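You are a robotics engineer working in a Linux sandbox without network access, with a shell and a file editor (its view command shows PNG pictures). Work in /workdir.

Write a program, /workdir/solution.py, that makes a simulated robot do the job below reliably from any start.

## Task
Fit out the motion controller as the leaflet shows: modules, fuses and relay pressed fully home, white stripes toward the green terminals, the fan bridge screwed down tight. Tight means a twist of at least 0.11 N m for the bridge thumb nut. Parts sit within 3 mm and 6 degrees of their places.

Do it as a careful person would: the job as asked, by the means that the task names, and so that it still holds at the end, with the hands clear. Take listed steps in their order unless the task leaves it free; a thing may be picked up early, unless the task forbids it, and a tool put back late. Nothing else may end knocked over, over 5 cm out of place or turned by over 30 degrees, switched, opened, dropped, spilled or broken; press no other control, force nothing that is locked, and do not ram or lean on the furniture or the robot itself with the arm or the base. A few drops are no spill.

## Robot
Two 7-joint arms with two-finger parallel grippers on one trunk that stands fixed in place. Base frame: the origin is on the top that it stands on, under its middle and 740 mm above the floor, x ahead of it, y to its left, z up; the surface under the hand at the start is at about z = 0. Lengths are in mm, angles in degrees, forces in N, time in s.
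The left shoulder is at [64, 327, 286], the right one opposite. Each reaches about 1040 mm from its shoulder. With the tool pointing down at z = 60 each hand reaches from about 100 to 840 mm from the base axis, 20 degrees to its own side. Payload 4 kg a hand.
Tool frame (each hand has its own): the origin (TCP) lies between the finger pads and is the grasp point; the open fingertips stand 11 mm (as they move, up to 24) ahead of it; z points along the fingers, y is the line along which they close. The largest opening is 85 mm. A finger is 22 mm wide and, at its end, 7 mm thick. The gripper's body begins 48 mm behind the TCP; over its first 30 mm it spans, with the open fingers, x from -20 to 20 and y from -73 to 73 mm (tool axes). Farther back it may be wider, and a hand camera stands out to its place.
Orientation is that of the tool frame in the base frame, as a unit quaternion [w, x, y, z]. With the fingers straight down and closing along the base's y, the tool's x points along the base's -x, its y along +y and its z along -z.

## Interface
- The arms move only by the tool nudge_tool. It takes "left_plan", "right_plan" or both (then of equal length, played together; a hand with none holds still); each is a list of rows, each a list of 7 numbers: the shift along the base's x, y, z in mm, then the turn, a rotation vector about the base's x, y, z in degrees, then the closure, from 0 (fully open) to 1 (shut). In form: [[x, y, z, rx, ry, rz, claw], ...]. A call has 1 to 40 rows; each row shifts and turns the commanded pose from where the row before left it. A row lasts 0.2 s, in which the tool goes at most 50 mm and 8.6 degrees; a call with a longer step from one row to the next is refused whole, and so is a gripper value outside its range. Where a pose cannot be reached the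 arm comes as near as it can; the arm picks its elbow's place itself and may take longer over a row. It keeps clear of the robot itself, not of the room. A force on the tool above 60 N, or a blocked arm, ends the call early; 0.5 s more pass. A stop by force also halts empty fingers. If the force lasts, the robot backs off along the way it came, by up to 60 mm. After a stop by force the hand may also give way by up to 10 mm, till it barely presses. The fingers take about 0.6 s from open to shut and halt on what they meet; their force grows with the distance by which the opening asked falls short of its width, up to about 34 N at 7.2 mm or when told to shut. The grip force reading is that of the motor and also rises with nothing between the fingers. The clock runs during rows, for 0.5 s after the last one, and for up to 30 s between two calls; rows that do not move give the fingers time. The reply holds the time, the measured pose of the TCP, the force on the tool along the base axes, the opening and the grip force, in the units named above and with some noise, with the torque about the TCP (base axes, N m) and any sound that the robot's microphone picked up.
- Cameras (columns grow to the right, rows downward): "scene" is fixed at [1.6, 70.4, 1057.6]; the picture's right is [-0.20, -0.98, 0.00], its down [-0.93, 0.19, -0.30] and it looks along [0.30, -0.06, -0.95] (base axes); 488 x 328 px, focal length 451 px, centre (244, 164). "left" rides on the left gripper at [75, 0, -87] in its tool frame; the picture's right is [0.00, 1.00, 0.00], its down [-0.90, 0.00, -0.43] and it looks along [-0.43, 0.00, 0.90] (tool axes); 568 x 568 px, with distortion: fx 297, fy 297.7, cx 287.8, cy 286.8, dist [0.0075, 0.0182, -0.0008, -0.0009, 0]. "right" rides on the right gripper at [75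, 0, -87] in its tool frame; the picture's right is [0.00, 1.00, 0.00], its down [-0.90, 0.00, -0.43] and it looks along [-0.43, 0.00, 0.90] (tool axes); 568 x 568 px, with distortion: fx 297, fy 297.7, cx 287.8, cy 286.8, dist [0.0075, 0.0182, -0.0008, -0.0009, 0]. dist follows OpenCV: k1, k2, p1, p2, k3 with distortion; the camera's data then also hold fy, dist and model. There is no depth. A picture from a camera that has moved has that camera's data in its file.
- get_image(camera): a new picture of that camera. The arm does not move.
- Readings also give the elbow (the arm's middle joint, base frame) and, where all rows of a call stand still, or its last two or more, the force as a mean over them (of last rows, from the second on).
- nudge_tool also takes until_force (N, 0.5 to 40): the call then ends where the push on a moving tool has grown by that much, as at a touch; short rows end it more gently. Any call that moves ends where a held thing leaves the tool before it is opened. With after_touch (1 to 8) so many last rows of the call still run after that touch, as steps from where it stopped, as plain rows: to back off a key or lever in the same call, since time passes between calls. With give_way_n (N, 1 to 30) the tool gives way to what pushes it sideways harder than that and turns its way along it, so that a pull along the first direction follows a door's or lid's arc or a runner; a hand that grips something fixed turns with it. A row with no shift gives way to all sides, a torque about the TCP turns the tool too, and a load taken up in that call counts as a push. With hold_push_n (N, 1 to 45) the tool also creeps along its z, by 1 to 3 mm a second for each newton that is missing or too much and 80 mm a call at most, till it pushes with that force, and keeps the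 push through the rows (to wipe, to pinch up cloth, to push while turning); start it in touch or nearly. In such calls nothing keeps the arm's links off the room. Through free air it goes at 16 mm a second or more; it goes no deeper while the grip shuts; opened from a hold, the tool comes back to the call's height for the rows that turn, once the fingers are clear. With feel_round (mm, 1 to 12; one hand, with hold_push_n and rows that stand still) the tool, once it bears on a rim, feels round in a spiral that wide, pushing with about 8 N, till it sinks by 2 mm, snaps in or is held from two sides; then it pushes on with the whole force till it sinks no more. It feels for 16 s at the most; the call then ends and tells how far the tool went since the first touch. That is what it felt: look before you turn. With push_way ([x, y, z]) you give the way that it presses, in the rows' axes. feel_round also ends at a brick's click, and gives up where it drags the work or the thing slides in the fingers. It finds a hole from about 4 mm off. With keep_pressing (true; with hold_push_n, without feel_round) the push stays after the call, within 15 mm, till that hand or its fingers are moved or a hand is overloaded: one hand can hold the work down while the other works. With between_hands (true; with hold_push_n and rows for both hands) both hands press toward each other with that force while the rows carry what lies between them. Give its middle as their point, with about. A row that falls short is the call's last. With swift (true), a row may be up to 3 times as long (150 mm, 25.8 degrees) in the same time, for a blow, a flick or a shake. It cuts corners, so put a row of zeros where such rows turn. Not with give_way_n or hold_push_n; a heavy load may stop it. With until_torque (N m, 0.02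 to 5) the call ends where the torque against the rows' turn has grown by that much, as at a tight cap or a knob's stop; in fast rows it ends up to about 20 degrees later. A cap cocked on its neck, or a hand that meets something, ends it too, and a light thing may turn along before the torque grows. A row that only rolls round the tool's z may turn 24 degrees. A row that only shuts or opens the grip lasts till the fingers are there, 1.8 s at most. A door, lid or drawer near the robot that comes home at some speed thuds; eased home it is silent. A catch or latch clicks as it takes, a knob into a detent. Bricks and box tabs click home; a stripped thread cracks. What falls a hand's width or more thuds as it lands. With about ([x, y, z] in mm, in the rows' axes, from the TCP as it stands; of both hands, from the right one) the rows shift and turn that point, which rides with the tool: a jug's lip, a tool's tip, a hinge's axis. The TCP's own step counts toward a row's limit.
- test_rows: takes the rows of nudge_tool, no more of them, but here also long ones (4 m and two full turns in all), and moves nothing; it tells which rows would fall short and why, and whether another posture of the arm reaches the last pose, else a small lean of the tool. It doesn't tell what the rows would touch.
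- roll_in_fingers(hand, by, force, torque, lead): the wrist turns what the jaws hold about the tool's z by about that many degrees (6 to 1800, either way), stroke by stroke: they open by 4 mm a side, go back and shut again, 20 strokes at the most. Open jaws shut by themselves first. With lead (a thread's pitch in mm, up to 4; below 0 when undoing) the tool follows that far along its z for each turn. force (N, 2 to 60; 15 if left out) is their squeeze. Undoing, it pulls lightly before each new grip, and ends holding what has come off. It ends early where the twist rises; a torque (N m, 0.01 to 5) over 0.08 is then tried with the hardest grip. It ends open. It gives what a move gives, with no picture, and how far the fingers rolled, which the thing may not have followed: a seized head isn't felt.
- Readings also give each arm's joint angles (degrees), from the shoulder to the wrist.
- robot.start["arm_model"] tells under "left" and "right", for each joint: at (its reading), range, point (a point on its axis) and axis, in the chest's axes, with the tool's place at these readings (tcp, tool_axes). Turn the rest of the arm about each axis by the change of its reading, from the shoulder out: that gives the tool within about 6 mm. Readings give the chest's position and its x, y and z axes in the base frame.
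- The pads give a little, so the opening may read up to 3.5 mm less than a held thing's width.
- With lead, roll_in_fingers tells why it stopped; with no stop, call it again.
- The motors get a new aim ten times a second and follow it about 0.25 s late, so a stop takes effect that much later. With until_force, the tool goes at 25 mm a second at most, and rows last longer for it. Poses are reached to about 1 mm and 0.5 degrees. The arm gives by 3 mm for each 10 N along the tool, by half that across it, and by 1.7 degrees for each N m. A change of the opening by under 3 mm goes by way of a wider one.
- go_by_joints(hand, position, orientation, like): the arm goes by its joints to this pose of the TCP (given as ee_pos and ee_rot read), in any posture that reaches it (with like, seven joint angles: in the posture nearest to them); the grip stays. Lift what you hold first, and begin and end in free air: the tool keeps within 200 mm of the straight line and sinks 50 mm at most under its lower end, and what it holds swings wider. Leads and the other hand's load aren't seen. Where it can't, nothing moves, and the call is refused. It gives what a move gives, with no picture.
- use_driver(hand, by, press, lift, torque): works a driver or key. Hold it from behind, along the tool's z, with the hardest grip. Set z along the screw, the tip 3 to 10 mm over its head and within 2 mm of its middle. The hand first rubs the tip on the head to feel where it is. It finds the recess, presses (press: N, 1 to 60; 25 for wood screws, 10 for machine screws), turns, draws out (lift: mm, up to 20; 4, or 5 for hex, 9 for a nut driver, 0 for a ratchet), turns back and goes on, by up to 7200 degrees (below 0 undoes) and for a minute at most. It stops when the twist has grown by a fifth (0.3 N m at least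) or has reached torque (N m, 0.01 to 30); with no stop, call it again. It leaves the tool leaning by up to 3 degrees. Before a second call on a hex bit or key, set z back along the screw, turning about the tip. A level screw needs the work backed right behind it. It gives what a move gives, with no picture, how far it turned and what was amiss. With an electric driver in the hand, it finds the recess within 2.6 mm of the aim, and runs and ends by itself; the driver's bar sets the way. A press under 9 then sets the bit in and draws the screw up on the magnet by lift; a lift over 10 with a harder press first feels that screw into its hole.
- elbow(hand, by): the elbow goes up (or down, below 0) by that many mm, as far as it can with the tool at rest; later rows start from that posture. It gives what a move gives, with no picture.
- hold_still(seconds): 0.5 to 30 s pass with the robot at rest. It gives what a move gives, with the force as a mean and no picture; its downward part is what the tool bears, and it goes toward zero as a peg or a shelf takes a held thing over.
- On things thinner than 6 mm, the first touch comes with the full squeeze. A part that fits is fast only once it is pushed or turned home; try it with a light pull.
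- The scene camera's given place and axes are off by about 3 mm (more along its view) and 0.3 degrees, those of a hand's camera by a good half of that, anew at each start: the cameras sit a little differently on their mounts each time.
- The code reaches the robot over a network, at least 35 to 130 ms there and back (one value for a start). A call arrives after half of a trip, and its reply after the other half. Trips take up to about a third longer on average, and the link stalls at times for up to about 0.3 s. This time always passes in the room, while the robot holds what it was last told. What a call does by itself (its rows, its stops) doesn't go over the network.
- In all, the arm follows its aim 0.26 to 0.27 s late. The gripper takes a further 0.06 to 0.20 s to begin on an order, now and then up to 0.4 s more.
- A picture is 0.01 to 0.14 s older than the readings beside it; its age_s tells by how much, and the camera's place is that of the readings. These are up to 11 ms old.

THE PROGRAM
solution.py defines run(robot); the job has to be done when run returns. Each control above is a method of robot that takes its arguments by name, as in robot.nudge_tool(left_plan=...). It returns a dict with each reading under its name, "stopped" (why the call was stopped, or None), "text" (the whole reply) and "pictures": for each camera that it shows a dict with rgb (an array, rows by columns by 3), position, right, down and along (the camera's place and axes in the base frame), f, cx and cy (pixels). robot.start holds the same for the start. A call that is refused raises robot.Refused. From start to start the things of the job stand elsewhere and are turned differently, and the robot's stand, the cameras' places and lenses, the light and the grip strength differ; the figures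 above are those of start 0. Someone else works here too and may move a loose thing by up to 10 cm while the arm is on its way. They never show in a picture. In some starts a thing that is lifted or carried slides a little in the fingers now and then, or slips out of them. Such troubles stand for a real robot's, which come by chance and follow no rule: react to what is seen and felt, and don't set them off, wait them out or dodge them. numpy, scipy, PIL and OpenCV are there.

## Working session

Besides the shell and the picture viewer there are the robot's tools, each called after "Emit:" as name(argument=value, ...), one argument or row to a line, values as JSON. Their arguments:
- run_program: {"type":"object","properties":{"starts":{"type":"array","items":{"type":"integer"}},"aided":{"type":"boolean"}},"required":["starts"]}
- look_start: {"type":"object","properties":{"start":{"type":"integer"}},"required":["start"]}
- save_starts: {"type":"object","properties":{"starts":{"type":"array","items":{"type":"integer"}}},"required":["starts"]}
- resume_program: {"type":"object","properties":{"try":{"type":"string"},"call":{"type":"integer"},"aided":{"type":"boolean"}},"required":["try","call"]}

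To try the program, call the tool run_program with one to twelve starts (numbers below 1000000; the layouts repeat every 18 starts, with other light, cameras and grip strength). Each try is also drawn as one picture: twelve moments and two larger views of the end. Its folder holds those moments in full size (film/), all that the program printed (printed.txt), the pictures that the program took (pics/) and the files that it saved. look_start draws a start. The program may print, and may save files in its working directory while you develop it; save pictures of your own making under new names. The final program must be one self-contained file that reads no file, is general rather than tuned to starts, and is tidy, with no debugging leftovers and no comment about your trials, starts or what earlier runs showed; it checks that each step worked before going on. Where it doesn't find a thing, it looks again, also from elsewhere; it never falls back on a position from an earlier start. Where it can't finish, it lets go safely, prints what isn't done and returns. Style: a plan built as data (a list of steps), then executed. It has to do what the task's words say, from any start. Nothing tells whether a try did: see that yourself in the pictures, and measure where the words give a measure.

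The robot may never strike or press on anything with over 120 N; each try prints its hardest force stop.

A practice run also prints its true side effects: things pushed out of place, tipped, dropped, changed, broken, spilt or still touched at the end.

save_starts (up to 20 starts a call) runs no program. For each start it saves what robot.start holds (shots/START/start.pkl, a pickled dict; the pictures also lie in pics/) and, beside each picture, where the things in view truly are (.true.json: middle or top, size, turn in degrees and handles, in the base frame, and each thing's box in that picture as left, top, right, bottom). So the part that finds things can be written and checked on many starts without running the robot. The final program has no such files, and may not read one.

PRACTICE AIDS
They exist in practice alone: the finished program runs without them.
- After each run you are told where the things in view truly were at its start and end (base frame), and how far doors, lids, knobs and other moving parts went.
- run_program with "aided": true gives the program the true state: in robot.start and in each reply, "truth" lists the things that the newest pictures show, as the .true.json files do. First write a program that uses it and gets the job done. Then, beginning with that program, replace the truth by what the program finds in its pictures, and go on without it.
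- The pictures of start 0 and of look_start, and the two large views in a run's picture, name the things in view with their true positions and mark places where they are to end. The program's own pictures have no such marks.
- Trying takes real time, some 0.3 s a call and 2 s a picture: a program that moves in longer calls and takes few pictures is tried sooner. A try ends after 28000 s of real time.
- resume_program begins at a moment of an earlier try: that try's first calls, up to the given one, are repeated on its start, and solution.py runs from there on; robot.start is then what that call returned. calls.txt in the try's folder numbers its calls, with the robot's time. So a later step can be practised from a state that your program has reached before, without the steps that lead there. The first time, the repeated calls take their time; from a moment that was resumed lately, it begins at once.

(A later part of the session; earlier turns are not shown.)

```bash
cd /workdir; cat src/k_plan.py src/d_vision.py tools/hooks.py
```

```text
# ---------------------------------------------------------------- the plan

THREAD_PITCH, THREAD_LENGTH, NUT_TORQUE = 0.8, 4.6, 0.16
ROUNDS = 14


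@dataclass(frozen=True)
class Step:
    """A part and its place: x and y on the board, and the heights of its foot where it enters and where it is home."""

    part: str
    place: str
    at: tuple
    entry: float
    seat: float
    means: Callable

    def __str__(self):
        return f"{self.part} ({self.place})"

    def seat_on(self, board):
        return board.pose @ shift(*self.at, self.seat)

    def offset(self, board, T):
        """How far a pose is beside the seat, above it, and turned from it."""
        kind = KINDS[self.part]
        local = inv(self.seat_on(board)) @ kind.plain(T)
        return np.linalg.norm(local[:2, 3]), local[2, 3], turns_between(kind, local[None, :3, :3], np.eye(3)[None]).item()

    def entered(self, board, T):
        return bool(np.all(np.less(self.offset(board, T), (3, self.entry - self.seat - 1.5, 10))))

    def home(self, board, T):
        return bool(np.all(np.less(np.abs(self.offset(board, T)), (2, 1.6, 5))))


def make_plan(driver_colours):
    """The leaflet's steps. Bars on the board tell which colour of driver goes where."""
    plugs = [(f"{colour} driver", f"axis {k + 1}") for k, colour in enumerate(driver_colours)]
    plugs += [("blue fuse", "15 A"), ("yellow fuse", "20 A"), ("relay", "relay"), ("radio", "radio"), ("processor", "processor")]
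    studs = (("first stud", (-STUD_X, STUD_Y)), ("second stud", (STUD_X, STUD_Y)))
    return [
        *[Step(part, f"{socket} socket", SOCKETS[socket][0], SOCKET_TOP, 14.0, press) for part, socket in plugs],
        *[Step("spacer", stud, at, STUD_TOP, BOARD_TOP, slide) for stud, at in studs],
        Step("fan bridge", "both studs", (0, STUD_Y), STUD_TOP, 41.6, slide),
        *[Step("thumb nut", stud, at, STUD_TOP, 45.6, screw) for stud, at in studs],
    ]


def parts_for(driver_colours):
    return [step.part for step in make_plan(driver_colours)]


def execute(fitter, step):
    """Goes at a step till it is done; where something is lost, or mishaps pile up, the table is looked over anew."""
    mishaps, lost = 0, False
    for _ in range(ROUNDS):
        try:
            if lost:
                lost = False
                fitter.survey(parts_for)
            if fitter.advance(step):
                return True
        except Failed as trouble:
            print(f"{step}: {trouble}")
            mishaps += 1
            lost = isinstance(trouble, Lost) or mishaps % 4 == 0
    return False


def first_survey(fitter):
    for _ in range(3):
        try:
            fitter.survey(parts_for)
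            return True
        except Failed as trouble:
            print(f"Survey: {trouble}")
    return False


def run(robot):
    fitter = Fitter(robot)
    if first_survey(fitter):
        left = make_plan(fitter.driver_colours)
        while left and execute(fitter, left[0]):
            print(f"Fitted: {left.pop(0)}")
        print("Not done: " + ", ".join(map(str, left)) if left else "The controller is fitted out.")
    else:
        print("Not done: nothing is fitted, as the controller was not found.")
    for hand in fitter.hands:
        fitter.park(hand)


# ---------------------------------------------------------------- pictures

MOUNT = pose((75, 0, -87), np.c_[Y, unit(np.array([-0.9026, 0, -0.4305])), unit(np.array([-0.4305, 0, 0.9026]))])


class Camera:
    """A hand's camera: its lens, its place on the tool, its colour cast and its blur."""

    def __init__(self, picture):
        self.focal, self.middle = np.array([picture["f"], picture.get("fy", picture["f"])]), np.array([picture["cx"], picture["cy"]])
        self.distortion = np.array(picture.get("dist", np.zeros(5)), float)
        self.size = picture["rgb"].shape[:2]
        matrix = np.array([[self.focal[0], 0, self.middle[0]], [0, self.focal[1], self.middle[1]], [0, 0, 1]])
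        grid = np.indices(self.size)[::-1].reshape(2, -1).T.astype(np.float32)
        flat = cv2.undistortPoints(grid[:, None], matrix, self.distortion).reshape(*self.size, 2)
        self.rays = np.dstack([flat, np.ones(self.size, np.float32)])
        self.mount, self.gain, self.blur = MOUNT.copy(), np.full(3, 1 / 255), 0.8

    def balance(self, pictures):
        """Sets the gain so that the commonest colour, the table's, comes out as WOOD."""
        pixels = np.vstack([rgb[:self.size[0] // 2:4, ::4].reshape(-1, 3) for rgb in pictures]) + 1.0
        pixels = pixels[(pixels[:, 0] > 1.1 * pixels[:, 2]) & (pixels[:, 0] > pixels[:, 1]) & (pixels[:, 1] > 40)]
        pixels = pixels[pixels[:, 1] > np.percentile(pixels[:, 1], 40)]
        self.gain = WOOD / np.median(pixels, 0)

    def project(self, points):
        flat = points[..., :2] / np.maximum(points[..., 2:], 1)
        x, y = np.clip(flat[..., 0], -2, 2), np.clip(flat[..., 1], -2, 2)
        k1, k2, p1, p2, k3 = self.distortion.tolist()
        r2 = np.minimum(x * x + y * y, 2)
        radial = 1 + r2 * (k1 + r2 * (k2 + r2 * k3))
        bend = np.stack([2 * p1 * x * y + p2 * (r2 + 2 * x * x), p1 * (r2 + 2 * y * y) + 2 * p2 * x * y], -1)
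        return (flat * radial[..., None] + bend) * self.focal.astype(flat.dtype) + self.middle.astype(flat.dtype)


class View:
    """A picture with the pose of the tool that took it, and the nearness of whatever blocks the sight in it."""

    def __init__(self, camera, rgb, tool):
        self.camera, self.rgb, self.tool, self.whole = camera, rgb, tool, (0, 0, *camera.size[::-1])
        self.hidden = np.zeros(camera.size, np.float16)

    def behind(self, blockers):
        """The same view with these (shape, pose) blocking the sight as well."""
        view = copy.copy(self)
        view.hidden = self.hidden.copy()
        for shape, T in blockers:
            window = self.window(carry(T, shape.corners), 2, 1)
            if window:
                nearness = cv2.dilate(self.draw(shape, T, window, 1)[1], np.ones((3, 3), np.uint8))
                np.maximum(cut(view.hidden, window), nearness, out=cut(view.hidden, window))
        return view

    @property
    def eye(self):
        return self.tool @ self.camera.mount

    def project(self, points):
        return self.camera.project(carry(inv(self.eye), points))

    def sees(self, points, border=0):
        points = carry(inv(self.eye), points)
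        pixels = np.rint(self.camera.project(points)).astype(int)
        inside = np.clip(pixels, border, np.array(self.camera.size[::-1]) - 1 - border)
        free = self.hidden[inside[..., 1], inside[..., 0]] * points[..., 2] < 1
        return (inside == pixels).all(-1) & (points[..., 2] > 20) & free

    def window(self, points, margin, nearest=20):
        """Left, top, right and bottom of the part of the picture round the points, or None."""
        pixels = self.project(points)
        low = np.maximum(np.floor(pixels.min(0)) - margin, 0).astype(int)
        high = np.minimum(np.ceil(pixels.max(0)) + margin + 1, self.camera.size[::-1]).astype(int)
        ahead = carry(inv(self.eye), points)[:, 2].min() > nearest
        return (*low, *high) if ahead and np.all(high - low > margin + 4) else None

    def crop(self, window):
        return (cut(self.rgb, window) * self.camera.gain).astype(np.float32)

    def draw(self, shape, T, window, fine):
        """Faces of a shape, drawn so many times finer than the pixels, and their nearness at the pixels."""
        local = inv(T) @ self.eye
        points = carry(inv(local), shape.corners)
        size = ((window[3] - window[1]) * fine, (window[2] - window[0]) * fine)
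        if points[:, 2].min() < 1:
            return np.zeros(size, np.uint16), np.zeros((size[0] // fine, size[1] // fine), np.float32)
        faces = shape.draw(local[:3, 3], (self.camera.project(points) - window[:2] + 0.5) * fine - 0.5, size)
        rays = cut(self.camera.rays, window) @ local[:3, :3].T
        return faces, shape.nearness(local[:3, 3], rays, faces[fine // 2::fine, fine // 2::fine])


def cut(image, window):
    return image[window[1]:window[3], window[0]:window[2]]


def smooth(image, sigma):
    return cv2.GaussianBlur(image, (0, 0), sigma).reshape(image.shape) if sigma > 0.05 else image


def fill_in(image, known):
    """The image with its unknown pixels filled from the known ones round them."""
    both = np.dstack([image * known[..., None], known]).astype(np.float32)
    both = smooth(both, 1.2) + 1e-2 * smooth(both, 3) + 1e-4 * cv2.blur(both, (31, 31)) + 1e-7 * both.mean((0, 1))
    return both[..., :3] / (both[..., 3:] + 1e-12)


class Sketch:
    """A shape drawn over a picture, its faces coloured as the picture has them."""

    def __init__(self, view, shape, T, soften=0.5, window=None):
        sigma = np.hypot(view.camera.blur, soften)
        self.view, self.shape, self.T = view, shape, T
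        self.window = window or view.window(carry(T, shape.corners), int(3 * sigma) + 4)
        if self.window is None:
            return
        rows, cols = self.window[3] - self.window[1], self.window[2] - self.window[0]
        fine = 4 if rows * cols < 12000 else 2
        faces, nearness = view.draw(shape, T, self.window, fine)
        shades = np.append(0, shape.shades + 1)[faces]
        count = len(shape.paints) + 1
        pixel = (np.arange(rows * fine) // fine * cols)[:, None] + np.arange(cols * fine) // fine
        cover = np.bincount((pixel * count + shades).ravel(), minlength=rows * cols * count).reshape(rows, cols, count)
        used = np.flatnonzero(cover[..., 1:].any((0, 1)))
        if not len(used):
            self.window = None
            return
        self.cover, self.paints = smooth(cover[..., used + 1].astype(np.float32) / fine ** 2, sigma), shape.paints[used]
        self.inside = self.cover.sum(2)
        reach = np.ones((2 * int(1.5 * sigma) + 3,) * 2, np.uint8)
        self.nearness = np.where(nearness > 0, cv2.dilate(nearness, np.ones((3, 3), np.uint8)), cv2.dilate(nearness, reach))
        behind = np.where(self.nearness > 0, self.nearness, nearness.max())
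        self.free = (cut(view.hidden, self.window) < behind).astype(np.float32)
        if not self.free.all():
            self.free = cv2.erode(self.free, np.ones((2 * int(sigma) + 1,) * 2, np.uint8))
        self.image = smooth(view.crop(self.window), soften)

    def colour(self, behind=None, strict=False):
        """Colours the faces; strict keeps them to their paints. Returns how each pixel differs."""
        if behind is None:
            behind = fill_in(self.image, (self.inside < 0.03) * self.free)
        rest = (1 - self.inside)[..., None] * behind
        A = (self.cover * self.free[..., None]).reshape(-1, len(self.paints))
        paints = PAINT_COLOURS[self.paints]
        colours = np.linalg.solve(A.T @ A + 0.3 * np.eye(len(paints)), A.T @ (self.image - rest).reshape(-1, 3) + 0.25 * paints)
        if strict:
            light = np.clip(np.sum(colours * paints, 1) / np.sum(paints ** 2, 1), 0.35, 1.7)
            light = np.maximum(light, np.where(self.paints == PAINT_NAMES.index("white"), 0.55, 0))[:, None]
            colours = light * paints + np.clip(colours - light * paints, -0.04, 0.04)
        self.colours = colours
        self.drawn = (self.cover @ colours.astype(np.float32) + rest).astype(np.float32)
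        return self.image - self.drawn

    def equations(self, about, strict=False):
        """Normal equations for a small shift (mm) and turn (degrees) of the shape about a point."""
        error = self.colour(strict=strict)
        use = (self.nearness > 0) & (self.free > 0)
        if use.sum() < 20:
            return np.zeros((6, 6)), np.zeros(6)
        noise = max(np.median(np.sum(error[use] ** 2, 1)), 0.02 ** 2)
        slope = [cv2.Sobel(self.drawn, -1, *d, ksize=3, scale=f / 8) for d, f in zip(((1, 0), (0, 1)), self.view.camera.focal)]
        use &= (np.abs(slope[0]) + np.abs(slope[1])) @ np.ones(3, np.float32) > 0.5
        slope = [part[use] for part in slope]
        rays, near, eye, error = cut(self.view.camera.rays, self.window)[use], self.nearness[use][:, None], self.view.eye, error[use]
        arm = carry(eye, rays / near) - about
        J = 0
        for axis in (0, 1):
            push = (eye[:3, axis] - rays[:, axis:axis + 1] * eye[:3, 2]) * near
            J = J - slope[axis][:, :, None] * np.c_[push, np.cross(arm, push) * np.radians(1)][:, None]
        weight = 1 / (noise + np.sum(error ** 2, 1) / 3) / 30
        weighted = (J * weight[:, None, None]).reshape(-1, 6)
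        return weighted.T @ J.reshape(-1, 6), weighted.T @ error.ravel()


def nudged(T, about, step):
    return shift(*step[:3]) @ turned_about(T, about, step[3:])


def offset_from(T, reference, about):
    """The shift and turn about a point that take the reference to T."""
    change = T @ inv(reference)
    return np.r_[carry(change, about) - about, rotvec(change[:3, :3])]


LOOSE = (10, 10, 10, 20, 20, 20)
LEVEL = (10, 10, 10, 0.001, 0.001, 20)
FLAT = (10, 10, 0.001, 0.001, 0.001, 20)


def refine(views, shapes, T, spread=LOOSE, frame=np.eye(4), softens=(2, 2, 1.2, 1.2, 0.6, 0.6, 0.6), strict=False):
    """Fits the shapes' common pose to the views. Spread is the doubt about T along and about the frame's axes."""
    start, axes = T, np.kron(np.eye(2), frame[:3, :3])
    prior = axes @ np.diag(np.asarray(spread, float) ** -2) @ axes.T
    centre = np.mean([shape.centre for shape in shapes], 0)
    for soften in softens:
        about = carry(T, centre)
        H, g = prior.copy(), -prior @ offset_from(T, start, carry(start, centre))
        for view, shape in itertools.product(views, shapes):
            sketch = Sketch(view, shape, T, soften)
            if sketch.window:
                more = sketch.equations(about, strict)
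                H, g = H + more[0], g + more[1]
        step = np.linalg.solve(H, g)
        T = nudged(T, about, 1.2 * step / max(1, np.linalg.norm(step / (3, 3, 3, 10, 10, 10))))
    return T


def skew(v):
    return np.cross(np.eye(3), v)


def calibrate(views, shapes, T, softens=(3, 3, 2, 2, 1.2, 1.2, 0.6, 0.6, 0.6)):
    """Fits the board's pose on the table together with the mounts of the cameras that took the views."""
    cameras = list(dict.fromkeys(view.camera for view in views))
    spread = np.r_[(20, 20, 0.3, 0.01, 0.01, 20), np.tile((2, 2, 2, 0.4, 0.4, 0.4), len(cameras))]
    for soften in softens:
        about = T[:3, 3]
        offsets = [offset_from(camera.mount, MOUNT, MOUNT[:3, 3]) for camera in cameras]
        H = np.diag(spread ** -2.0)
        g = -H @ np.concatenate([(0, 0, T[2, 3], 0, 0, 0), *offsets])
        for view in views:
            link, axes, k = np.zeros((6, len(spread))), view.tool[:3, :3], 6 + 6 * cameras.index(view.camera)
            link[:, :6] = np.eye(6)
            link[:, k:k + 6] = -np.block([[axes, -np.radians(1) * skew(about - view.eye[:3, 3]) @ axes], [np.zeros((3, 3)), axes]])
            A, b = np.zeros((6, 6)), np.zeros(6)
            for sketch in (Sketch(view, shape, T, soften) for shape in shapes):
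                if sketch.window:
                    more = sketch.equations(about)
                    A, b = A + more[0], b + more[1]
            doubt = np.linalg.inv(np.eye(6) + A @ np.diag(np.square((0.1, 0.1, 0.1, 0.04, 0.04, 0.04))))
            H, g = H + link.T @ doubt @ A @ link, g + link.T @ doubt @ b
        step = np.linalg.solve(H, g)
        T = nudged(T, about, step[:6] * (1, 1, 1, 0, 0, 1))
        for k, camera in enumerate(cameras):
            camera.mount = nudged(camera.mount, camera.mount[:3, 3], step[6 + 6 * k:12 + 6 * k])
    return T


def judge_blur(views, shapes, T):
    """Sets each camera's blur to the one with which the shapes match best."""
    for camera in dict.fromkeys(view.camera for view in views):
        errors = {}
        for camera.blur in (0.4, 0.7, 1.0, 1.4, 1.9):
            sketches = [Sketch(view, shape, T, window=view.window(carry(T, shape.corners), 8))
                        for view in views if view.camera is camera for shape in shapes]
            errors[camera.blur] = sum(np.sum(np.abs(s.colour(strict=True)).sum(2) * s.free) for s in sketches if s.window)
        camera.blur = min(errors, key=errors.get)


# ================================================================ DEV HOOKS
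LIMIT_MIN, STEPS, DROPS = eval(open('/workdir/tmp/dev.txt').read())
import pickle, time, traceback, resource
np.set_printoptions(suppress=True, linewidth=200, precision=1)
_N = {'red driver module':'red driver','purple driver module':'purple driver','processor module':'processor','radio module':'radio','brass spacer':'spacer','bridge thumb nut':'thumb nut','motion controller':'controller'}
class D: n = 0; t = 0; truth = None; looks = []; f = None; joints = {}; a = q = 0; t0 = time.time(); limit = LIMIT_MIN * 60
def log(*a):
    if D.f is None: D.f = open('log.txt', 'w')
    print(f'{D.n:4d} {D.t:6.0f}', *a, file=D.f, flush=True)
class Proxy:
    def __init__(s, r): s.r = r; s.start = r.start; s.Refused = r.Refused
    def __getattr__(s, name):
        def f(**kw):
            try: rep = getattr(s.r, name)(**kw)
            except s.r.Refused as e:
                log('REFUSED', name, str(e)[:150], np.array(kw.get('position', 0)), np.array(kw.get('like', 0)), 'from', D.joints.get(kw.get('hand'))); raise
            if name == 'test_rows': D.n += 1; 'short' in rep['text'] and log('short', rep['text'][-150:]); return rep
            D.n += 1; dt = rep.get('time_s', D.t) - D.t; D.t += dt
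            if name == 'get_image': D.truth = rep.get('truth'); return rep
            h = kw.get('hand') or ('left' if 'left_plan' in kw else 'right')
            D.joints[h] = np.array(rep[h + '_joint angles'])
            extra = [l[:70] for l in rep['text'].split('\n') if not l.startswith(('left_', 'right_', 'chest', 'time_s', 'left j', 'right j', 'truth'))]
            opts = {k: v for k, v in kw.items() if k in ('until_force', 'hold_push_n', 'feel_round', 'by')}
            log('   .', name[:5], h[0], opts or '', np.array(rep[h + '_ee_pos']), 'F', np.array(rep[h + '_wrist_force']), 'w', rep[h + '_width'], extra or '', f'{dt:.0f}s' if name[0] == 'g' else '')
            return rep
        return f
def versus(kind, T):
    c = carry(T, kind.shape.centre); yaw = np.degrees(np.arctan2(T[1, 0], T[0, 0])); s = f'{c} T{angle(T[:3, 2], Z):.0f} yaw{yaw:.0f}'
    ts = [t for t in D.truth or [] if _N.get(t['name'], t['name']) == kind.name]
    if ts:
        t = min(ts, key=lambda t: np.linalg.norm(c - t['centre'])); s += f" | err {c - t['centre']} true T{t.get('tilt')} yaw{t.get('yaw')}"
    return s
def wrap(owner, name, after=None, before=None):
    old = owner[name] if isinstance(owner, dict) else getattr(owner, name)
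    def new(*a, **k):
        t0 = time.process_time(); b = before(*a, **k) if before else None
        try: r = old(*a, **k)
        except Failed as e: log('FAIL in', name, ':', e); raise
        if after: after(r, time.process_time() - t0, b, *a, **k)
        return r
    owner.__setitem__(name, new) if isinstance(owner, dict) else setattr(owner, name, new)
def _look(v, dt, b, hand):
    D.looks.append(dict(n=D.n, hand=hand.name, tool=v.tool, width=hand.width, truth=D.truth)); v.n = D.n
    with open('looks.pkl', 'ab') as f: pickle.dump(D.looks[-1], f)
wrap(Hand, 'look', _look)
wrap(globals(), 'locate', lambda T, dt, b, views, kind, T0, *a: log('locate', kind.name, f'q{D.q:.1f} a{D.a:.2f}', 'NONE near ' + versus(kind, T0) if T is None else versus(kind, T), f'{dt:.0f}s'))
wrap(globals(), 'agreement', lambda m, *a: setattr(D, 'a', m))
wrap(globals(), 'present', None, lambda *a: setattr(D, 'a', 0))
def _tl(T): return round(angle(T[:3, 2], -Z))
wrap(Router, 'first_leg', lambda g, dt, b, r, n: log('NO LEG') if g is None else log('leg', g.hand.name, 'last' if g.last else f'to {g.target[:3, 3]}', f'c{g.cost:.0f}+{g.whole_cost - g.cost:.0f} tilts {_tl(g.start @ g.grasp)},{_tl(g.target @ g.grasp)} w{g.widths[0]:.0f}-{g.widths[1]:.0f} o{g.opening:.1f}', 'grasp', g.grasp[:3, 3], f'{dt:.0f}s'))
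wrap(Fitter, 'look_in_hand', lambda v, dt, b, s, h: log('in hand', offset_from(h.inside, b, carry(b, h.thing.kind.shape.centre)), versus(h.thing.kind, h.pose)), lambda s, h: h.inside.copy())
wrap(Scout, 'seen_at', lambda T, dt, b, s, v, th, T0, sp: log('seen', th.kind.name, None if T is None else offset_from(T, T0, carry(T0, th.kind.shape.centre)), f'q{D.q:.1f} a{D.a:.2f}'))
wrap(globals(), 'judge', lambda m, *a: setattr(D, 'q', m.quality))
wrap(Hold, 'lower', lambda r, dt, b, h, T, touch: log('lowered', (inv(T) @ h.pose)[:3, 3]))
wrap(Fitter, 'withdraw', None, lambda s, leg: log('release', (inv(leg.target) @ leg.hand.tool @ inv(leg.grasp))[:3, 3]))
def _late(*a):
    if time.time() - D.t0 > D.limit: raise Timeout
wrap(Scout, 'survey', None, _late)
wrap(Scout, 'survey', lambda r, dt, b, s, p: log('survey', f'{dt:.0f}s', s.driver_colours, [(t.kind.name, t.centre.round()[:2].tolist()) for t in s.world.things if not t.fitted], [h.camera.blur for h in s.hands]))
wrap(Hand, 'detour', lambda r, dt, b, h, *a: log('detour', h.joints, f'{dt:.0f}s'))
_nudge, _dice = Hand.nudge, np.random.default_rng()
def _dropping(s, rows, aim=None, **o):
    if s.claw == 1 and len(rows) > 3 and not any(o.values()) and _dice.random() < DROPS * len(rows) / 30:
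        k = _dice.integers(2, len(rows)); plan = s.plan(rows[:k]); plan[s.name + '_plan'][-1][6] = 0.3; log('INJECTED DROP')
        s.call(s.robot.nudge_tool, None, **plan); s.turn_joints(s.tool, s.joints); raise Failed('it slipped out of the fingers (injected)')
    return _nudge(s, rows, aim, **o)
Hand.nudge = _dropping
wrap(Hand, 'glide', lambda r, dt, b, h, c, room, load, way: log('glide', bool(r), way, np.array(gap(h.tool, c[0])), h.joints))
wrap(Hand, 'swing', lambda r, dt, b, h, *a: r and log('swing', 'LOADED' * (h.claw == 1), h.joints))
class Timeout(Exception): pass
def snapshot(s, step):
    w = s.world
    pickle.dump(dict(n=D.n, t=D.t, step=str(step), index=make_plan(s.driver_colours).index(step), colours=s.driver_colours, surveys=s.surveys, table={k: np.packbits(v) for k, v in vars(w.table).items()},
        things=[(t.kind.name, t.pose, t.driven, t.fitted, t.mishaps, [(h.name, T) for h, T in t.misses]) for t in w.things],
        hands=[(h.camera.mount, h.camera.gain, h.camera.blur, h.aim, h.claw, h.parked, h.joints, h.tool) for h in s.hands]), open(f'state{D.n}.pkl', 'wb'))
    log('=====', step, resource.getrusage(0).ru_maxrss // 1024, 'MB', f'real {time.time() - D.t0:.0f} cpu {time.process_time():.0f}')
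    if time.time() - D.t0 > D.limit: raise Timeout
wrap(Fitter, 'advance', None, snapshot)
def restore(s, path):
    S = pickle.load(open(path, 'rb')); table = Table.__new__(Table)
    for k, v in S['table'].items(): setattr(table, k, np.unpackbits(v)[:GRID[..., 0].size].reshape(GRID.shape[:2]) > 0)
    s.world, s.driver_colours, s.surveys = World(table), S['colours'], S['surveys']; hs = {h.name: h for h in s.hands}
    s.world.things = [Thing(KINDS[n], T, d, f, *k, misses=[(hs[h], P) for h, P in m]) for n, T, d, f, *k, m in S['things']]
    for h, v in zip(s.hands, S['hands']): h.camera.mount, h.camera.gain, h.camera.blur, h.aim, h.claw, h.parked, h.joints, h.tool = v
    D.n, D.t = S['n'], S['t']; return S['index']
_run = run
def run(robot):
    robot = Proxy(robot)
    try:
        if 'arm_model' in robot.start:
            pickle.dump({k: v for k, v in robot.start.items() if k != 'pictures'} | dict(pictures={h: dict(robot.start['pictures'][h], rgb=np.zeros((568, 568, 0))) for h in HANDS}), open('start.pkl', 'wb'))
            if STEPS is None: return _run(robot)
            fitter = Fitter(robot); first_survey(fitter); plan = make_plan(fitter.driver_colours)
            for k in STEPS:
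                if not execute(fitter, plan[k]): break
                print('Fitted', plan[k])
            return
        folder, n, count = open('/workdir/tmp/resume.txt').read().split()[:3]
        first = pickle.load(open(f'/workdir/runs/{folder}/start.pkl', 'rb')); pickle.dump(first, open('start.pkl', 'wb'))
        robot.start = first | robot.start | dict(pictures=first['pictures']); fitter = Fitter(robot)
        k = restore(fitter, f'/workdir/runs/{folder}/state{n}.pkl')
        for step in make_plan(fitter.driver_colours)[k:k + int(count)]:
            if not execute(fitter, step): break
            print('Fitted', step)
    except Timeout: print('dev time limit')
    except Exception: log(traceback.format_exc()); raise
```

```bash
cd /workdir; cat src/e_finding.py; cat tools/replay.py; cat tools/dev.sh tools/brief.sh
```

```text
# ---------------------------------------------------------------- finding things by their colours

GROUND = {"wood": 1.0, "shadow": 0.3, "black": 0.01, "white": 0.01, "green": 0.003}
GRID_STEP = 3.0
GRID = np.stack(np.meshgrid(np.arange(30, 700, GRID_STEP), np.arange(-780, 780, GRID_STEP), [0], indexing="ij"), -1)[:, :, 0]


def cell_of(point):
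    return tuple(np.clip(np.rint((point - GRID[0, 0])[:2] / GRID_STEP).astype(int), 0, np.subtract(GRID.shape[:2], 1)))


def tones(rgb):
    """Warmth beside a neutral grey, magenta and brightness of colours."""
    red, green, blue = np.moveaxis(np.log(rgb + np.float32(0.02)), -1, 0)
    return (red - blue) / 2 - 0.12, (red + blue) / 2 - green, np.log(rgb.mean(-1) + 0.02)


def likeness(tone, paint):
    """The density of a paint's colours at the given tones."""
    colour, *spreads = PAINTS[paint]
    usual = [float(value) for value in tones(np.array(colour))]
    warm, magenta, bright = (a - b for a, b in zip(tone, usual))
    along = unit(np.array([usual[0] + 0.02, usual[1]])).tolist()
    offsets = warm * along[0] + magenta * along[1], magenta * along[0] - warm * along[1], bright
    return (1 + sum((a / b) ** 2 for a, b in zip(offsets, spreads)) / 9) ** -6 / float(15 * np.prod(spreads))


class Evidence:
    """For a window of a picture: how much better each paint explains a pixel than the table and the known things do."""

    def __init__(self, view, window, paints, known, coarse=1):
        self.view, self.window, self.coarse = view, window, coarse
        self.nearness = cut(view.hidden, window).astype(np.float32)
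        labels = np.full(self.nearness.shape, -1)
        for shape, T in known:
            own = view.window(carry(T, shape.corners), 1) or (0, 0, 0, 0)
            own = (*np.maximum(own[:2], window[:2]), *np.minimum(own[2:], window[2:]))
            if own[0] < own[2] and own[1] < own[3]:
                faces, nearness = view.draw(shape, T, own, 1)
                part = np.subtract(own, window[:2] * 2)
                front = nearness > cut(self.nearness, part)
                cut(self.nearness, part)[front] = nearness[front]
                cut(labels, part)[front] = shape.paints[shape.shades[faces[front] - 1]]
        labels, self.nearness = labels[::coarse, ::coarse], self.nearness[::coarse, ::coarse]
        self.tone = tones(smooth(view.crop(window), 0.4 * coarse)[::coarse, ::coarse])
        ground = 0.002 + sum(share * likeness(self.tone, paint) for paint, share in GROUND.items())
        for paint in np.unique(labels[labels >= 0]):
            near = cv2.dilate((labels == paint).astype(np.uint8), np.ones((5, 5) if coarse == 1 else (3, 3), np.uint8))
            ground = ground + near * likeness(self.tone, PAINT_NAMES[paint])
        self.slots = np.zeros(len(PAINTS), int)
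        self.slots[paints] = np.arange(len(paints))
        self.maps = np.dstack([np.log(np.minimum(likeness(self.tone, PAINT_NAMES[paint]) / ground + 0.1, 15)) for paint in paints])
        self.labelled = labels >= 0

    def cells(self, points):
        """Row and column for points in the camera's frame, and whether they are in plain sight."""
        pixels = np.rint((self.view.camera.project(points) - np.float32(self.window[:2])) / self.coarse).astype(int)
        cols, rows = np.clip(pixels[..., 0], 0, self.maps.shape[1] - 1), np.clip(pixels[..., 1], 0, self.maps.shape[0] - 1)
        inside = (cols == pixels[..., 0]) & (rows == pixels[..., 1]) & (points[..., 2] > 20)
        return rows, cols, inside & (self.nearness[rows, cols] * (points[..., 2] - 5) < 1)

    def score(self, kind, axes, centres):
        """For each pose (axes and centre): the evidence summed over the area seen, and that area."""
        eye = self.view.eye
        sights = np.einsum("pji,pj->pi", axes, eye[:3, 3] - centres)
        points, paints, areas = (column[np.argmax(sights @ kind.SIGHTS.T, 1)] for column in kind.looks)
        points = points @ np.float32(axes.transpose(0, 2, 1) @ eye[:3, :3]) + np.float32(carry(inv(eye), centres))[:, None]
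        rows, cols, seen = self.cells(points)
        return np.array([np.mean(self.maps[rows, cols, self.slots[paints]] * seen, 1), seen.mean(1)]) * areas

    def stray(self, kind, T):
        """The area of the kind's own paint round the shape, as a share of the shape's area."""
        faces = self.view.draw(kind.shape, T, self.window, 1)[0][::self.coarse, ::self.coarse]
        distance = cv2.distanceTransform((faces == 0).astype(np.uint8), cv2.DIST_L2, 3)
        ring = (distance > 1.5) & (distance < 3 + 0.4 * np.sqrt(np.sum(faces > 0)))
        return np.sum(self.maps[..., self.slots[PAINT_NAMES.index(kind.paint)]][ring] > 1) / (np.sum(faces > 0) + 10)


def paint_maps(views, paints, known):
    """For each paint, the mean evidence over the table's grid at the height where the views agree best."""
    levels = (5, 14, 24)
    sums = np.zeros((len(levels), *GRID.shape[:2], len(paints) + 1), np.float32)
    for view in views:
        evidence = Evidence(view, view.whole, [PAINT_NAMES.index(paint) for paint in paints], known, 2)
        maps = np.dstack([evidence.maps, np.ones(evidence.maps.shape[:2], np.float32)])
        for k, level in enumerate(levels):
            points = np.float32(carry(inv(view.eye), GRID + level * Z))
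            ahead = np.abs(points[..., :2]).max(2) < points[..., 2]
            rows, cols, seen = evidence.cells(points[ahead])
            sums[k][ahead] += maps[rows, cols] * (seen * 300 ** 2 / np.sum(points[ahead] ** 2, 1))[:, None]
    return dict(zip(paints, np.moveaxis(np.maximum(sums[..., :-1] / (sums[..., -1:] + 0.2), 0).max(0), 2, 0)))


def morph(mask, operation, size):
    return cv2.morphologyEx(mask.astype(np.uint8), operation, np.ones((2 * int(size / GRID_STEP / 2) + 1,) * 2, np.uint8)) > 0


def footprint(shape, T, margin):
    outline = cv2.convexHull(np.int32((carry(T, shape.corners) - GRID[0, 0])[:, 1::-1] / GRID_STEP + 0.5))
    return morph(cv2.fillConvexPoly(np.zeros(GRID.shape[:2], np.uint8), outline, 1), cv2.MORPH_DILATE, 2 * margin)


class Table:
    """What the views tell of the table: where it is bare, where parts may lie, and how high the other things on it are."""

    def __init__(self, views):
        seen, bare, wood = np.zeros((3, *GRID.shape[:2]), bool)
        for view in views:
            sees = view.sees(GRID, 2)
            cols, rows = np.rint(view.project(GRID[sees])).astype(int).T
            tone = tones(smooth(view.crop(view.whole), 1.5)[rows, cols])
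            like = {paint: likeness(tone, paint) for paint in ("wood", "shadow", "white", "grey")}
            seen |= sees
            bare[sees] |= like["wood"] + like["shadow"] > 1 + like["white"] + like["grey"]
            wood[sees] |= like["wood"] > 2 * like["shadow"] + 10
        outline = cv2.convexHull(np.argwhere(morph(wood, cv2.MORPH_OPEN, 40))[:, ::-1].astype(np.int32))
        self.top = (cv2.fillConvexPoly(np.zeros(seen.shape, np.uint8), outline, 1) > 0) & seen
        self.covered, self.seen = ~morph(bare, cv2.MORPH_OPEN, 15), seen

    def explain(self, shape, T):
        self.covered &= ~footprint(shape, T, 8)

    @property
    def bulky(self):
        return morph(self.covered, cv2.MORPH_OPEN, 66)

    def heights(self):
        """Bulky things are taken for leaflets that slope up away from the robot, the others to be as high as a hand is wide."""
        heights, bulky = np.zeros(GRID.shape[:2], np.float32), self.bulky
        for row in range(1, len(heights)):
            heights[row] = np.clip(heights[row - 1] + 1.8 * GRID_STEP, 12, 280) * bulky[row]
        others = morph(self.covered & ~morph(bulky, cv2.MORPH_DILATE, 12) & self.seen, cv2.MORPH_OPEN, 22)
        return np.maximum(heights, 100 * morph(others, cv2.MORPH_DILATE, 40))


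def peaks(field, kind, count):
    """The places on the table where a thing of that size would cover most of the field."""
    sigma = min(kind.shape.radius / 3.5, 30) / GRID_STEP
    field = smooth(np.ascontiguousarray(field), sigma)
    if not kind.flat:
        field = field - 0.8 * smooth(field, 3 * sigma)
    tops = np.argwhere((field == cv2.dilate(field, np.ones((2 * int(2 * sigma) + 1,) * 2, np.uint8))) & (field > 0.08))
    return [GRID[tuple(top)] for top in sorted(tops, key=lambda top: -field[tuple(top)])[:count]]


@dataclass(eq=False)
class Match:
    """A pose of a kind, with the mean evidence of its colours and the area (mm² per view) over which they are seen."""

    kind: Kind
    pose: np.ndarray
    quality: float
    area: float

    @property
    def score(self):
        return self.quality * self.area

    @property
    def centre(self):
        return carry(self.pose, self.kind.shape.centre)


def evidence_round(views, kind, place, known, limit=4):
    """The evidence round a place in the views that show it best."""
    reach = kind.shape.radius * 1.25 + 14
    ball = place + reach * sphere(40) * (1, 1, min(1, 35 / reach))
    worth = {view: np.mean(view.sees(place + 0.6 * (ball - place))) / np.linalg.norm(view.eye[:3, 3] - place) for view in views}
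    best = [view for view in sorted(views, key=worth.get, reverse=True)[:limit] if worth[view] > 0.4 * max(worth.values())]
    near = [(shape, T) for shape, T in known if np.linalg.norm(carry(T, shape.centre) - place) < shape.radius + reach + 40]
    windows = [(view, view.window(ball, 3) or (view.whole if kind.flat else None)) for view in best]
    return [Evidence(view, window, np.unique(kind.shape.paints), near, 1 if reach < 60 else 2) for view, window in windows if window]


def judge(evidences, kind, T):
    score, area = sum(evidence.score(kind, T[None, :3, :3], carry(T, [kind.shape.centre])) for evidence in evidences)[:, 0]
    stray = np.median([evidence.stray(kind, T) for evidence in evidences])
    quality = score / (area + 10) - 2.5 * stray
    return Match(kind, T, quality, area / len(evidences))


def search(evidences, kind, place, floor, tries, keep):
    """Climbs from many random poses near a place to the few different ones with the most evidence."""
    shape, random = kind.shape, np.random.default_rng(0)
    rests = random.choice([np.eye(4)] + kind.rests, tries)[:, :3, :3]
    axes = Rotation.from_rotvec(random.uniform(-np.pi, np.pi, (tries, 1)) * Z).as_matrix() @ rests
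    if shape.radius < 50:
        axes[:tries // 4] = Rotation.random(tries // 4, random_state=0).as_matrix()
    hull = shape.corners[ConvexHull(shape.corners).vertices] - shape.centre
    centres = place + random.normal(0, shape.radius / 7, (tries, 3))
    centres[:, 2] = floor * random.integers(2, size=tries) - np.min(axes[:, 2] @ hull.T, 1)
    centres[::3, 2] = centres[::3, 2] if kind.flat else np.maximum(centres[::3, 2], place[2])
    scores = sum(evidence.score(kind, axes, centres)[0] for evidence in evidences)
    for stage, stride in enumerate((1, 0.8, 0.6, 0.4, 0.25, 0.15, 0.08)):
        for _ in range(2 + 2 * stage):
            steps = random.normal(0, stride, (len(axes), 6)) * ([1.5 + shape.radius / 10] * 3 + [0.25 - shape.radius / 1000] * 3)
            steps *= (1, 1, 0, 0, 0, 1) if kind.flat else random.random(steps.shape) < 0.55
            new_axes, new_centres = Rotation.from_rotvec(steps[:, 3:]).as_matrix() @ axes, centres + steps[:, :3]
            new_centres[:, 2] = np.maximum(new_centres[:, 2], -np.min(new_axes[:, 2] @ hull.T, 1))
            new_scores = sum(evidence.score(kind, new_axes, new_centres)[0] for evidence in evidences)
            better = new_scores > scores
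            axes[better], centres[better], scores[better] = new_axes[better], new_centres[better], new_scores[better]
        order = np.argsort(-scores)
        axes, centres, scores = axes[order], centres[order], scores[order]
        repeats = np.tril(turns_between(kind, axes, axes) < 25, -1).sum(1)
        order = np.sort(np.argsort(np.arange(len(axes)) + len(axes) * 0.15 * repeats)[:max(len(axes) // 2, 16)])
        axes, centres, scores = axes[order], centres[order], scores[order]
    fresh = ~np.tril(turns_between(kind, axes, axes) < 25, -1).any(1)
    return [pose(centre - R @ shape.centre, R) for R, centre in zip(axes[fresh][:keep], centres[fresh])]


def turns_between(kind, first, second):
    """The angles between two sets of axes, but for turns in which the kind looks alike."""
    if kind.symmetry == ROUND:
        cosines = first[:, :, 2] @ second[:, :, 2].T
    else:
        twins = [(second @ T[:3, :3]).reshape(-1, 9) for T in kind.twins(np.eye(4))]
        cosines = (np.max([first.reshape(-1, 9) @ twin.T for twin in twins], 0) - 1) / 2
    return np.degrees(np.arccos(np.clip(cosines, -1, 1)))


def taken(place, known):
    """Whether the middle of a known part is there."""
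    return any(shape.radius < 50 and np.linalg.norm(carry(T, shape.centre) - place) < 7 for shape, T in known)


def find(views, wanted, known, chance):
    """The best matches that don't overlap, for a list of kinds in which a kind may come more than once."""
    fields, matches, found = paint_maps(views, list({kind.paint for kind in wanted}), known), [], []
    for kind in dict.fromkeys(wanted):
        rivals = sum(other.paint in (kind.paint, {"blue": "navy", "navy": "blue"}.get(kind.paint)) for other in wanted)
        for place in peaks(fields[kind.paint] * chance, kind, rivals + 2):
            evidences = evidence_round(views, kind, place + 12 * Z, known)
            if evidences:
                matches.append(judge(evidences, kind, search(evidences, kind, place, 8, 160, 1)[0]))
    for match in sorted(matches, key=lambda match: -match.score * chance[cell_of(match.centre)]):
        apart = all(np.linalg.norm((match.centre - other.centre)[:2]) > 0.7 * min(match.kind.shape.radius, other.kind.shape.radius)
                    for other in found)
        lacking = sum(other.kind is match.kind for other in found) < wanted.count(match.kind)
        if apart and lacking and not taken(match.centre, known) and match.quality * chance[cell_of(match.centre)] > 0.25:
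            found.append(match)
    return found


def mismatches(views, shape, poses):
    """How badly each of the poses explains the views, as a share of the least."""
    errors = np.zeros(len(poses))
    for view in views:
        window = view.window(np.vstack([carry(T, shape.corners) for T in poses]), 7)
        sketches = [Sketch(view, shape, T, 0.5, window) for T in poses] if window else []
        if sketches and all(sketch.window for sketch in sketches):
            inside, free = np.max([sketch.inside for sketch in sketches], 0), np.min([sketch.free for sketch in sketches], 0)
            behind = fill_in(sketches[0].image, (inside < 0.03) * free)
            sizes = [np.sum(sketch.colour(behind, strict=True) ** 2, 2) for sketch in sketches]
            errors += [np.sum(np.log1p(size / 0.06 ** 2) * free * (inside >= 0.03)) for size in sizes]
    return (errors + 1) / (errors.min() + 1)


def agreement(views, shape, T):
    """How well the edges of the drawn shape agree with those in the views, from 0 to 1."""
    sums = np.zeros(3)
    for sketch in (Sketch(view, shape, T, 0.8) for view in views):
        if sketch.window:
            sketch.colour(strict=True)
            mask = (sketch.free * (sketch.inside > 0.05))[..., None]
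            seen, drawn = (np.dstack(np.gradient(np.sqrt(np.abs(image)), axis=(0, 1))) * mask for image in (sketch.image, sketch.drawn))
            sums += np.sum(seen * drawn), np.sum(seen ** 2), np.sum(drawn ** 2)
    return sums[0] / (np.sqrt(sums[1] * sums[2]) + 1e-3)


def present(evidences, kind, T):
    """Whether the thing is seen at that pose: by its colours or, where it gleams or mirrors, by its edges."""
    quality = judge(evidences, kind, T).quality
    return quality > 0.9 or agreement([evidence.view for evidence in evidences], kind.shape, T) > 0.7 - 0.15 * quality


def facing(views, kind, T):
    """Of the turns that leave the body's outline as it is, the one whose stripe, print and blades agree with the views."""
    poses = [T @ turn(Z, degrees) for degrees in range(0, 360 // kind.symmetry, 180)]
    if kind.shape is RELAY:
        poses = [T @ turned_about(np.eye(4), RELAY_CUBE, way) for way in Rotation.create_group("O").as_rotvec(degrees=True)]
        poses = [other for other in poses if abs(carry(other, RELAY.corners)[:, 2].min() - carry(T, RELAY.corners)[:, 2].min()) < 1.5]
    return poses[np.argmin(mismatches(views, kind.shape, poses))]


def locate_flat(views, kind, T, known):
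    """The exact pose of a tray or the board, from a rough one."""
    views = [evidence.view.behind(known) for evidence in evidence_round(views, kind, carry(T, kind.shape.centre), [], 4)]
    T = refine(views, [kind.shape], kind.settled(T, 0), FLAT, softens=(6, 5, 5, 4, 4, 3, 3, 2))
    return refine(views, [kind.shape], facing(views, kind, T), FLAT, softens=(2, 1.5, 1, 0.6))


def locate(views, kind, believed, known, ground, floor):
    """The exact pose of a part near the believed one, or None. It rests on the ground, unless it clearly leans or stands higher."""
    shape, small, place = kind.shape, kind.shape.radius < 50, carry(believed, kind.shape.centre)
    for _ in range(3):
        evidences = evidence_round(views, kind, place, known, 3)
        if not evidences:
            return None
        guesses = [judge(evidences, kind, T) for T in search(evidences, kind, place, float(ground.under(place)), 600, 6 if small else 1)]
        best = max(guesses, key=lambda guess: guess.score)
        moved, place = np.linalg.norm(best.centre - place), best.centre
        if moved < 5 or best.quality < 0:
            break
    views = [evidence.view for evidence in evidences]
    worth, ring, tried = max(best.score, best.area, 1), sphere(60) * (1, 1, 0), []
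    uneven = np.ptp(ground.under(best.centre + (shape.radius + 4) * ring)) > 1

    def consider(T, spread, doubt):
        for other, other_spread, _ in tried:
            alike = turns_between(kind, T[None, :3, :3], other[None, :3, :3]) < 15
            near = np.abs(carry(T, shape.centre) - carry(other, shape.centre)) < (3, 3, 2 if spread is FLAT else 4)
            if alike and near.all() and other_spread is spread:
                return
        tried.append((refine(views, [shape], T, spread, softens=(1.5, 1.2, 1, 0.8, 0.6, 0.6), strict=True), spread, doubt))

    consider(kind.settled(believed, carry(believed, shape.corners)[:, 2].min()), LEVEL, 0.06 if uneven else 0.2)
    flips = [kind.flipped(best.pose, axis) for axis in (X, Y) if small]
    for T in [guess.pose for guess in guesses if guess.score >= best.score - 0.45 * worth] + flips + [believed]:
        for level in np.unique(ground.under(carry(T, shape.centre) + 3 * ring)) if small else []:
            consider(kind.settled(T, level), FLAT, 0)
        if uneven or T is best.pose:
            consider(kind.settled(T, carry(T, shape.corners)[:, 2].min()), LEVEL, 0.06 if uneven else 0.2)
            consider(T, LOOSE, 0.12 if uneven else 0.32)
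    poses, spreads, doubts = zip(*tried)
    scores = np.array([judge(evidences, kind, T).score for T in poses])
    sunk = np.array([max(-floor.clearance(carry(T, shape.corners)) - 1.2, 0) for T in poses])
    winner = np.argmin(mismatches(views, shape, poses) - 0.5 * scores / worth + doubts + 0.5 * sunk)
    T = refine(views, [shape], poses[winner], spreads[winner], softens=(2, 1.5, 1, 0.8), strict=True)
    T = refine(views, [shape], facing(views, kind, T), spreads[winner], softens=(0.8, 0.6, 0.5, 0.5))
    return kind.plain(T) if present(evidences, kind, T) and not taken(carry(T, shape.centre), known) else None


def bar_colour(views, bar, T):
    """Whether the bar printed beside a driver's socket is red or purple."""
    sketches = [sketch for sketch in (Sketch(view, bar, T) for view in views) if sketch.window]
    total = np.zeros(3)
    for sketch in sketches:
        sketch.colour()
        total += (sketch.cover * sketch.free[..., None]).sum((0, 1)) * (sketch.paints == PAINT_NAMES.index("purple")) @ sketch.colours
    return "red" if total[0] > 1.7 * total[2] else "purple"
import sys,glob,pickle,os;sys.path.insert(0,'/workdir/tools');sys.path.insert(0,'/workdir')
import devlib
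from devlib import *
from devlib import _N
from montage import montage
import data
from data import bright
devlib.D.f=open(os.devnull,'w')
class R: pass
class Run:
    def __init__(s,name):
        s.dir=f'/workdir/runs/{name}';s.looks={}
        with open(s.dir+'/looks.pkl','rb') as f:
            while True:
                try: l=pickle.load(f);s.looks[l['n']]=l
                except EOFError: break
        s.states=sorted(int(os.path.basename(p)[5:-4]) for p in glob.glob(s.dir+'/state*.pkl'))
        r=R();r.start=pickle.load(open(s.dir+'/start.pkl','rb'));s.f=Fitter(r);s.hands={h.name:h for h in s.f.hands}
        pics=sorted(glob.glob(s.dir+'/pics/*.png'),key=lambda p:int(os.path.basename(p).split('_')[0]));pics=[p for p in pics if not os.path.basename(p).startswith('000')]
        s.pics=dict(zip(sorted(s.looks),pics))
    def at(s,n):
        s.index=restore(s.f,f'{s.dir}/state{max([k for k in s.states if k<=n] or s.states[:1])}.pkl');s.step=make_plan(s.f.driver_colours)[s.index];return s.f
    def view(s,n):
        l=s.looks[n];rgb=cv2.imread(s.pics[n])[...,::-1].copy();devlib.D.truth=l['truth']
        v=View(s.hands[l['hand']].camera,rgb,l['tool']).behind([(hand_shape(l['width']),l['tool'])]);v.n=n;return v
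    def views(s,a,b): return [s.view(n) for n in sorted(s.looks) if a<=n<=b]
    def near(s,name,p=None):
        ts=[t for t in s.f.world.things if t.kind.name==name];return ts[0] if p is None else min(ts,key=lambda t:np.linalg.norm(t.centre[:2]-p[:2]))
def crop(v,c,half=30,size=220):
    p=v.project(np.array(c,float));k=half*v.camera.focal[0]/max(carry(inv(v.eye),c)[2],30)
    M=np.array([[size/2/k,0,size/2-p[0]*size/2/k],[0,size/2/k,size/2-p[1]*size/2/k]])
    return bright(cv2.warpAffine(v.rgb,M,(size,size),flags=cv2.INTER_CUBIC)*v.camera.gain*255,230),M
def outline(v,shape,T,c=None,half=30,size=220,im=None,col=(0,255,0)):
    c=carry(T,shape.centre) if c is None else c;im0,M=crop(v,c,half,size);im=im0 if im is None else im
    for _,o,b,t in shape.solids[-8:]:
        px=v.project(carry(T,[(*q,z) for q in o for z in(b,t)]))@M[:,:2].T+M[:,2];cv2.polylines(im,[cv2.convexHull(np.int32(px))],True,col,1)
    return im
#!/bin/bash
cd /workdir; bash tools/build.sh; cat lib.py tools/hooks.py > solution.py; cp solution.py devlib.py
#!/bin/bash
# brief.sh run from to
awk -v a=${2:-0} -v b=${3:-99999} '$1>=a && $1<=b' /workdir/runs/$1/log.txt | grep -vE '^ *[0-9]+ +[0-9]+ +(\. |glide True|swing  )' | cut -c1-${W:-210}
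```

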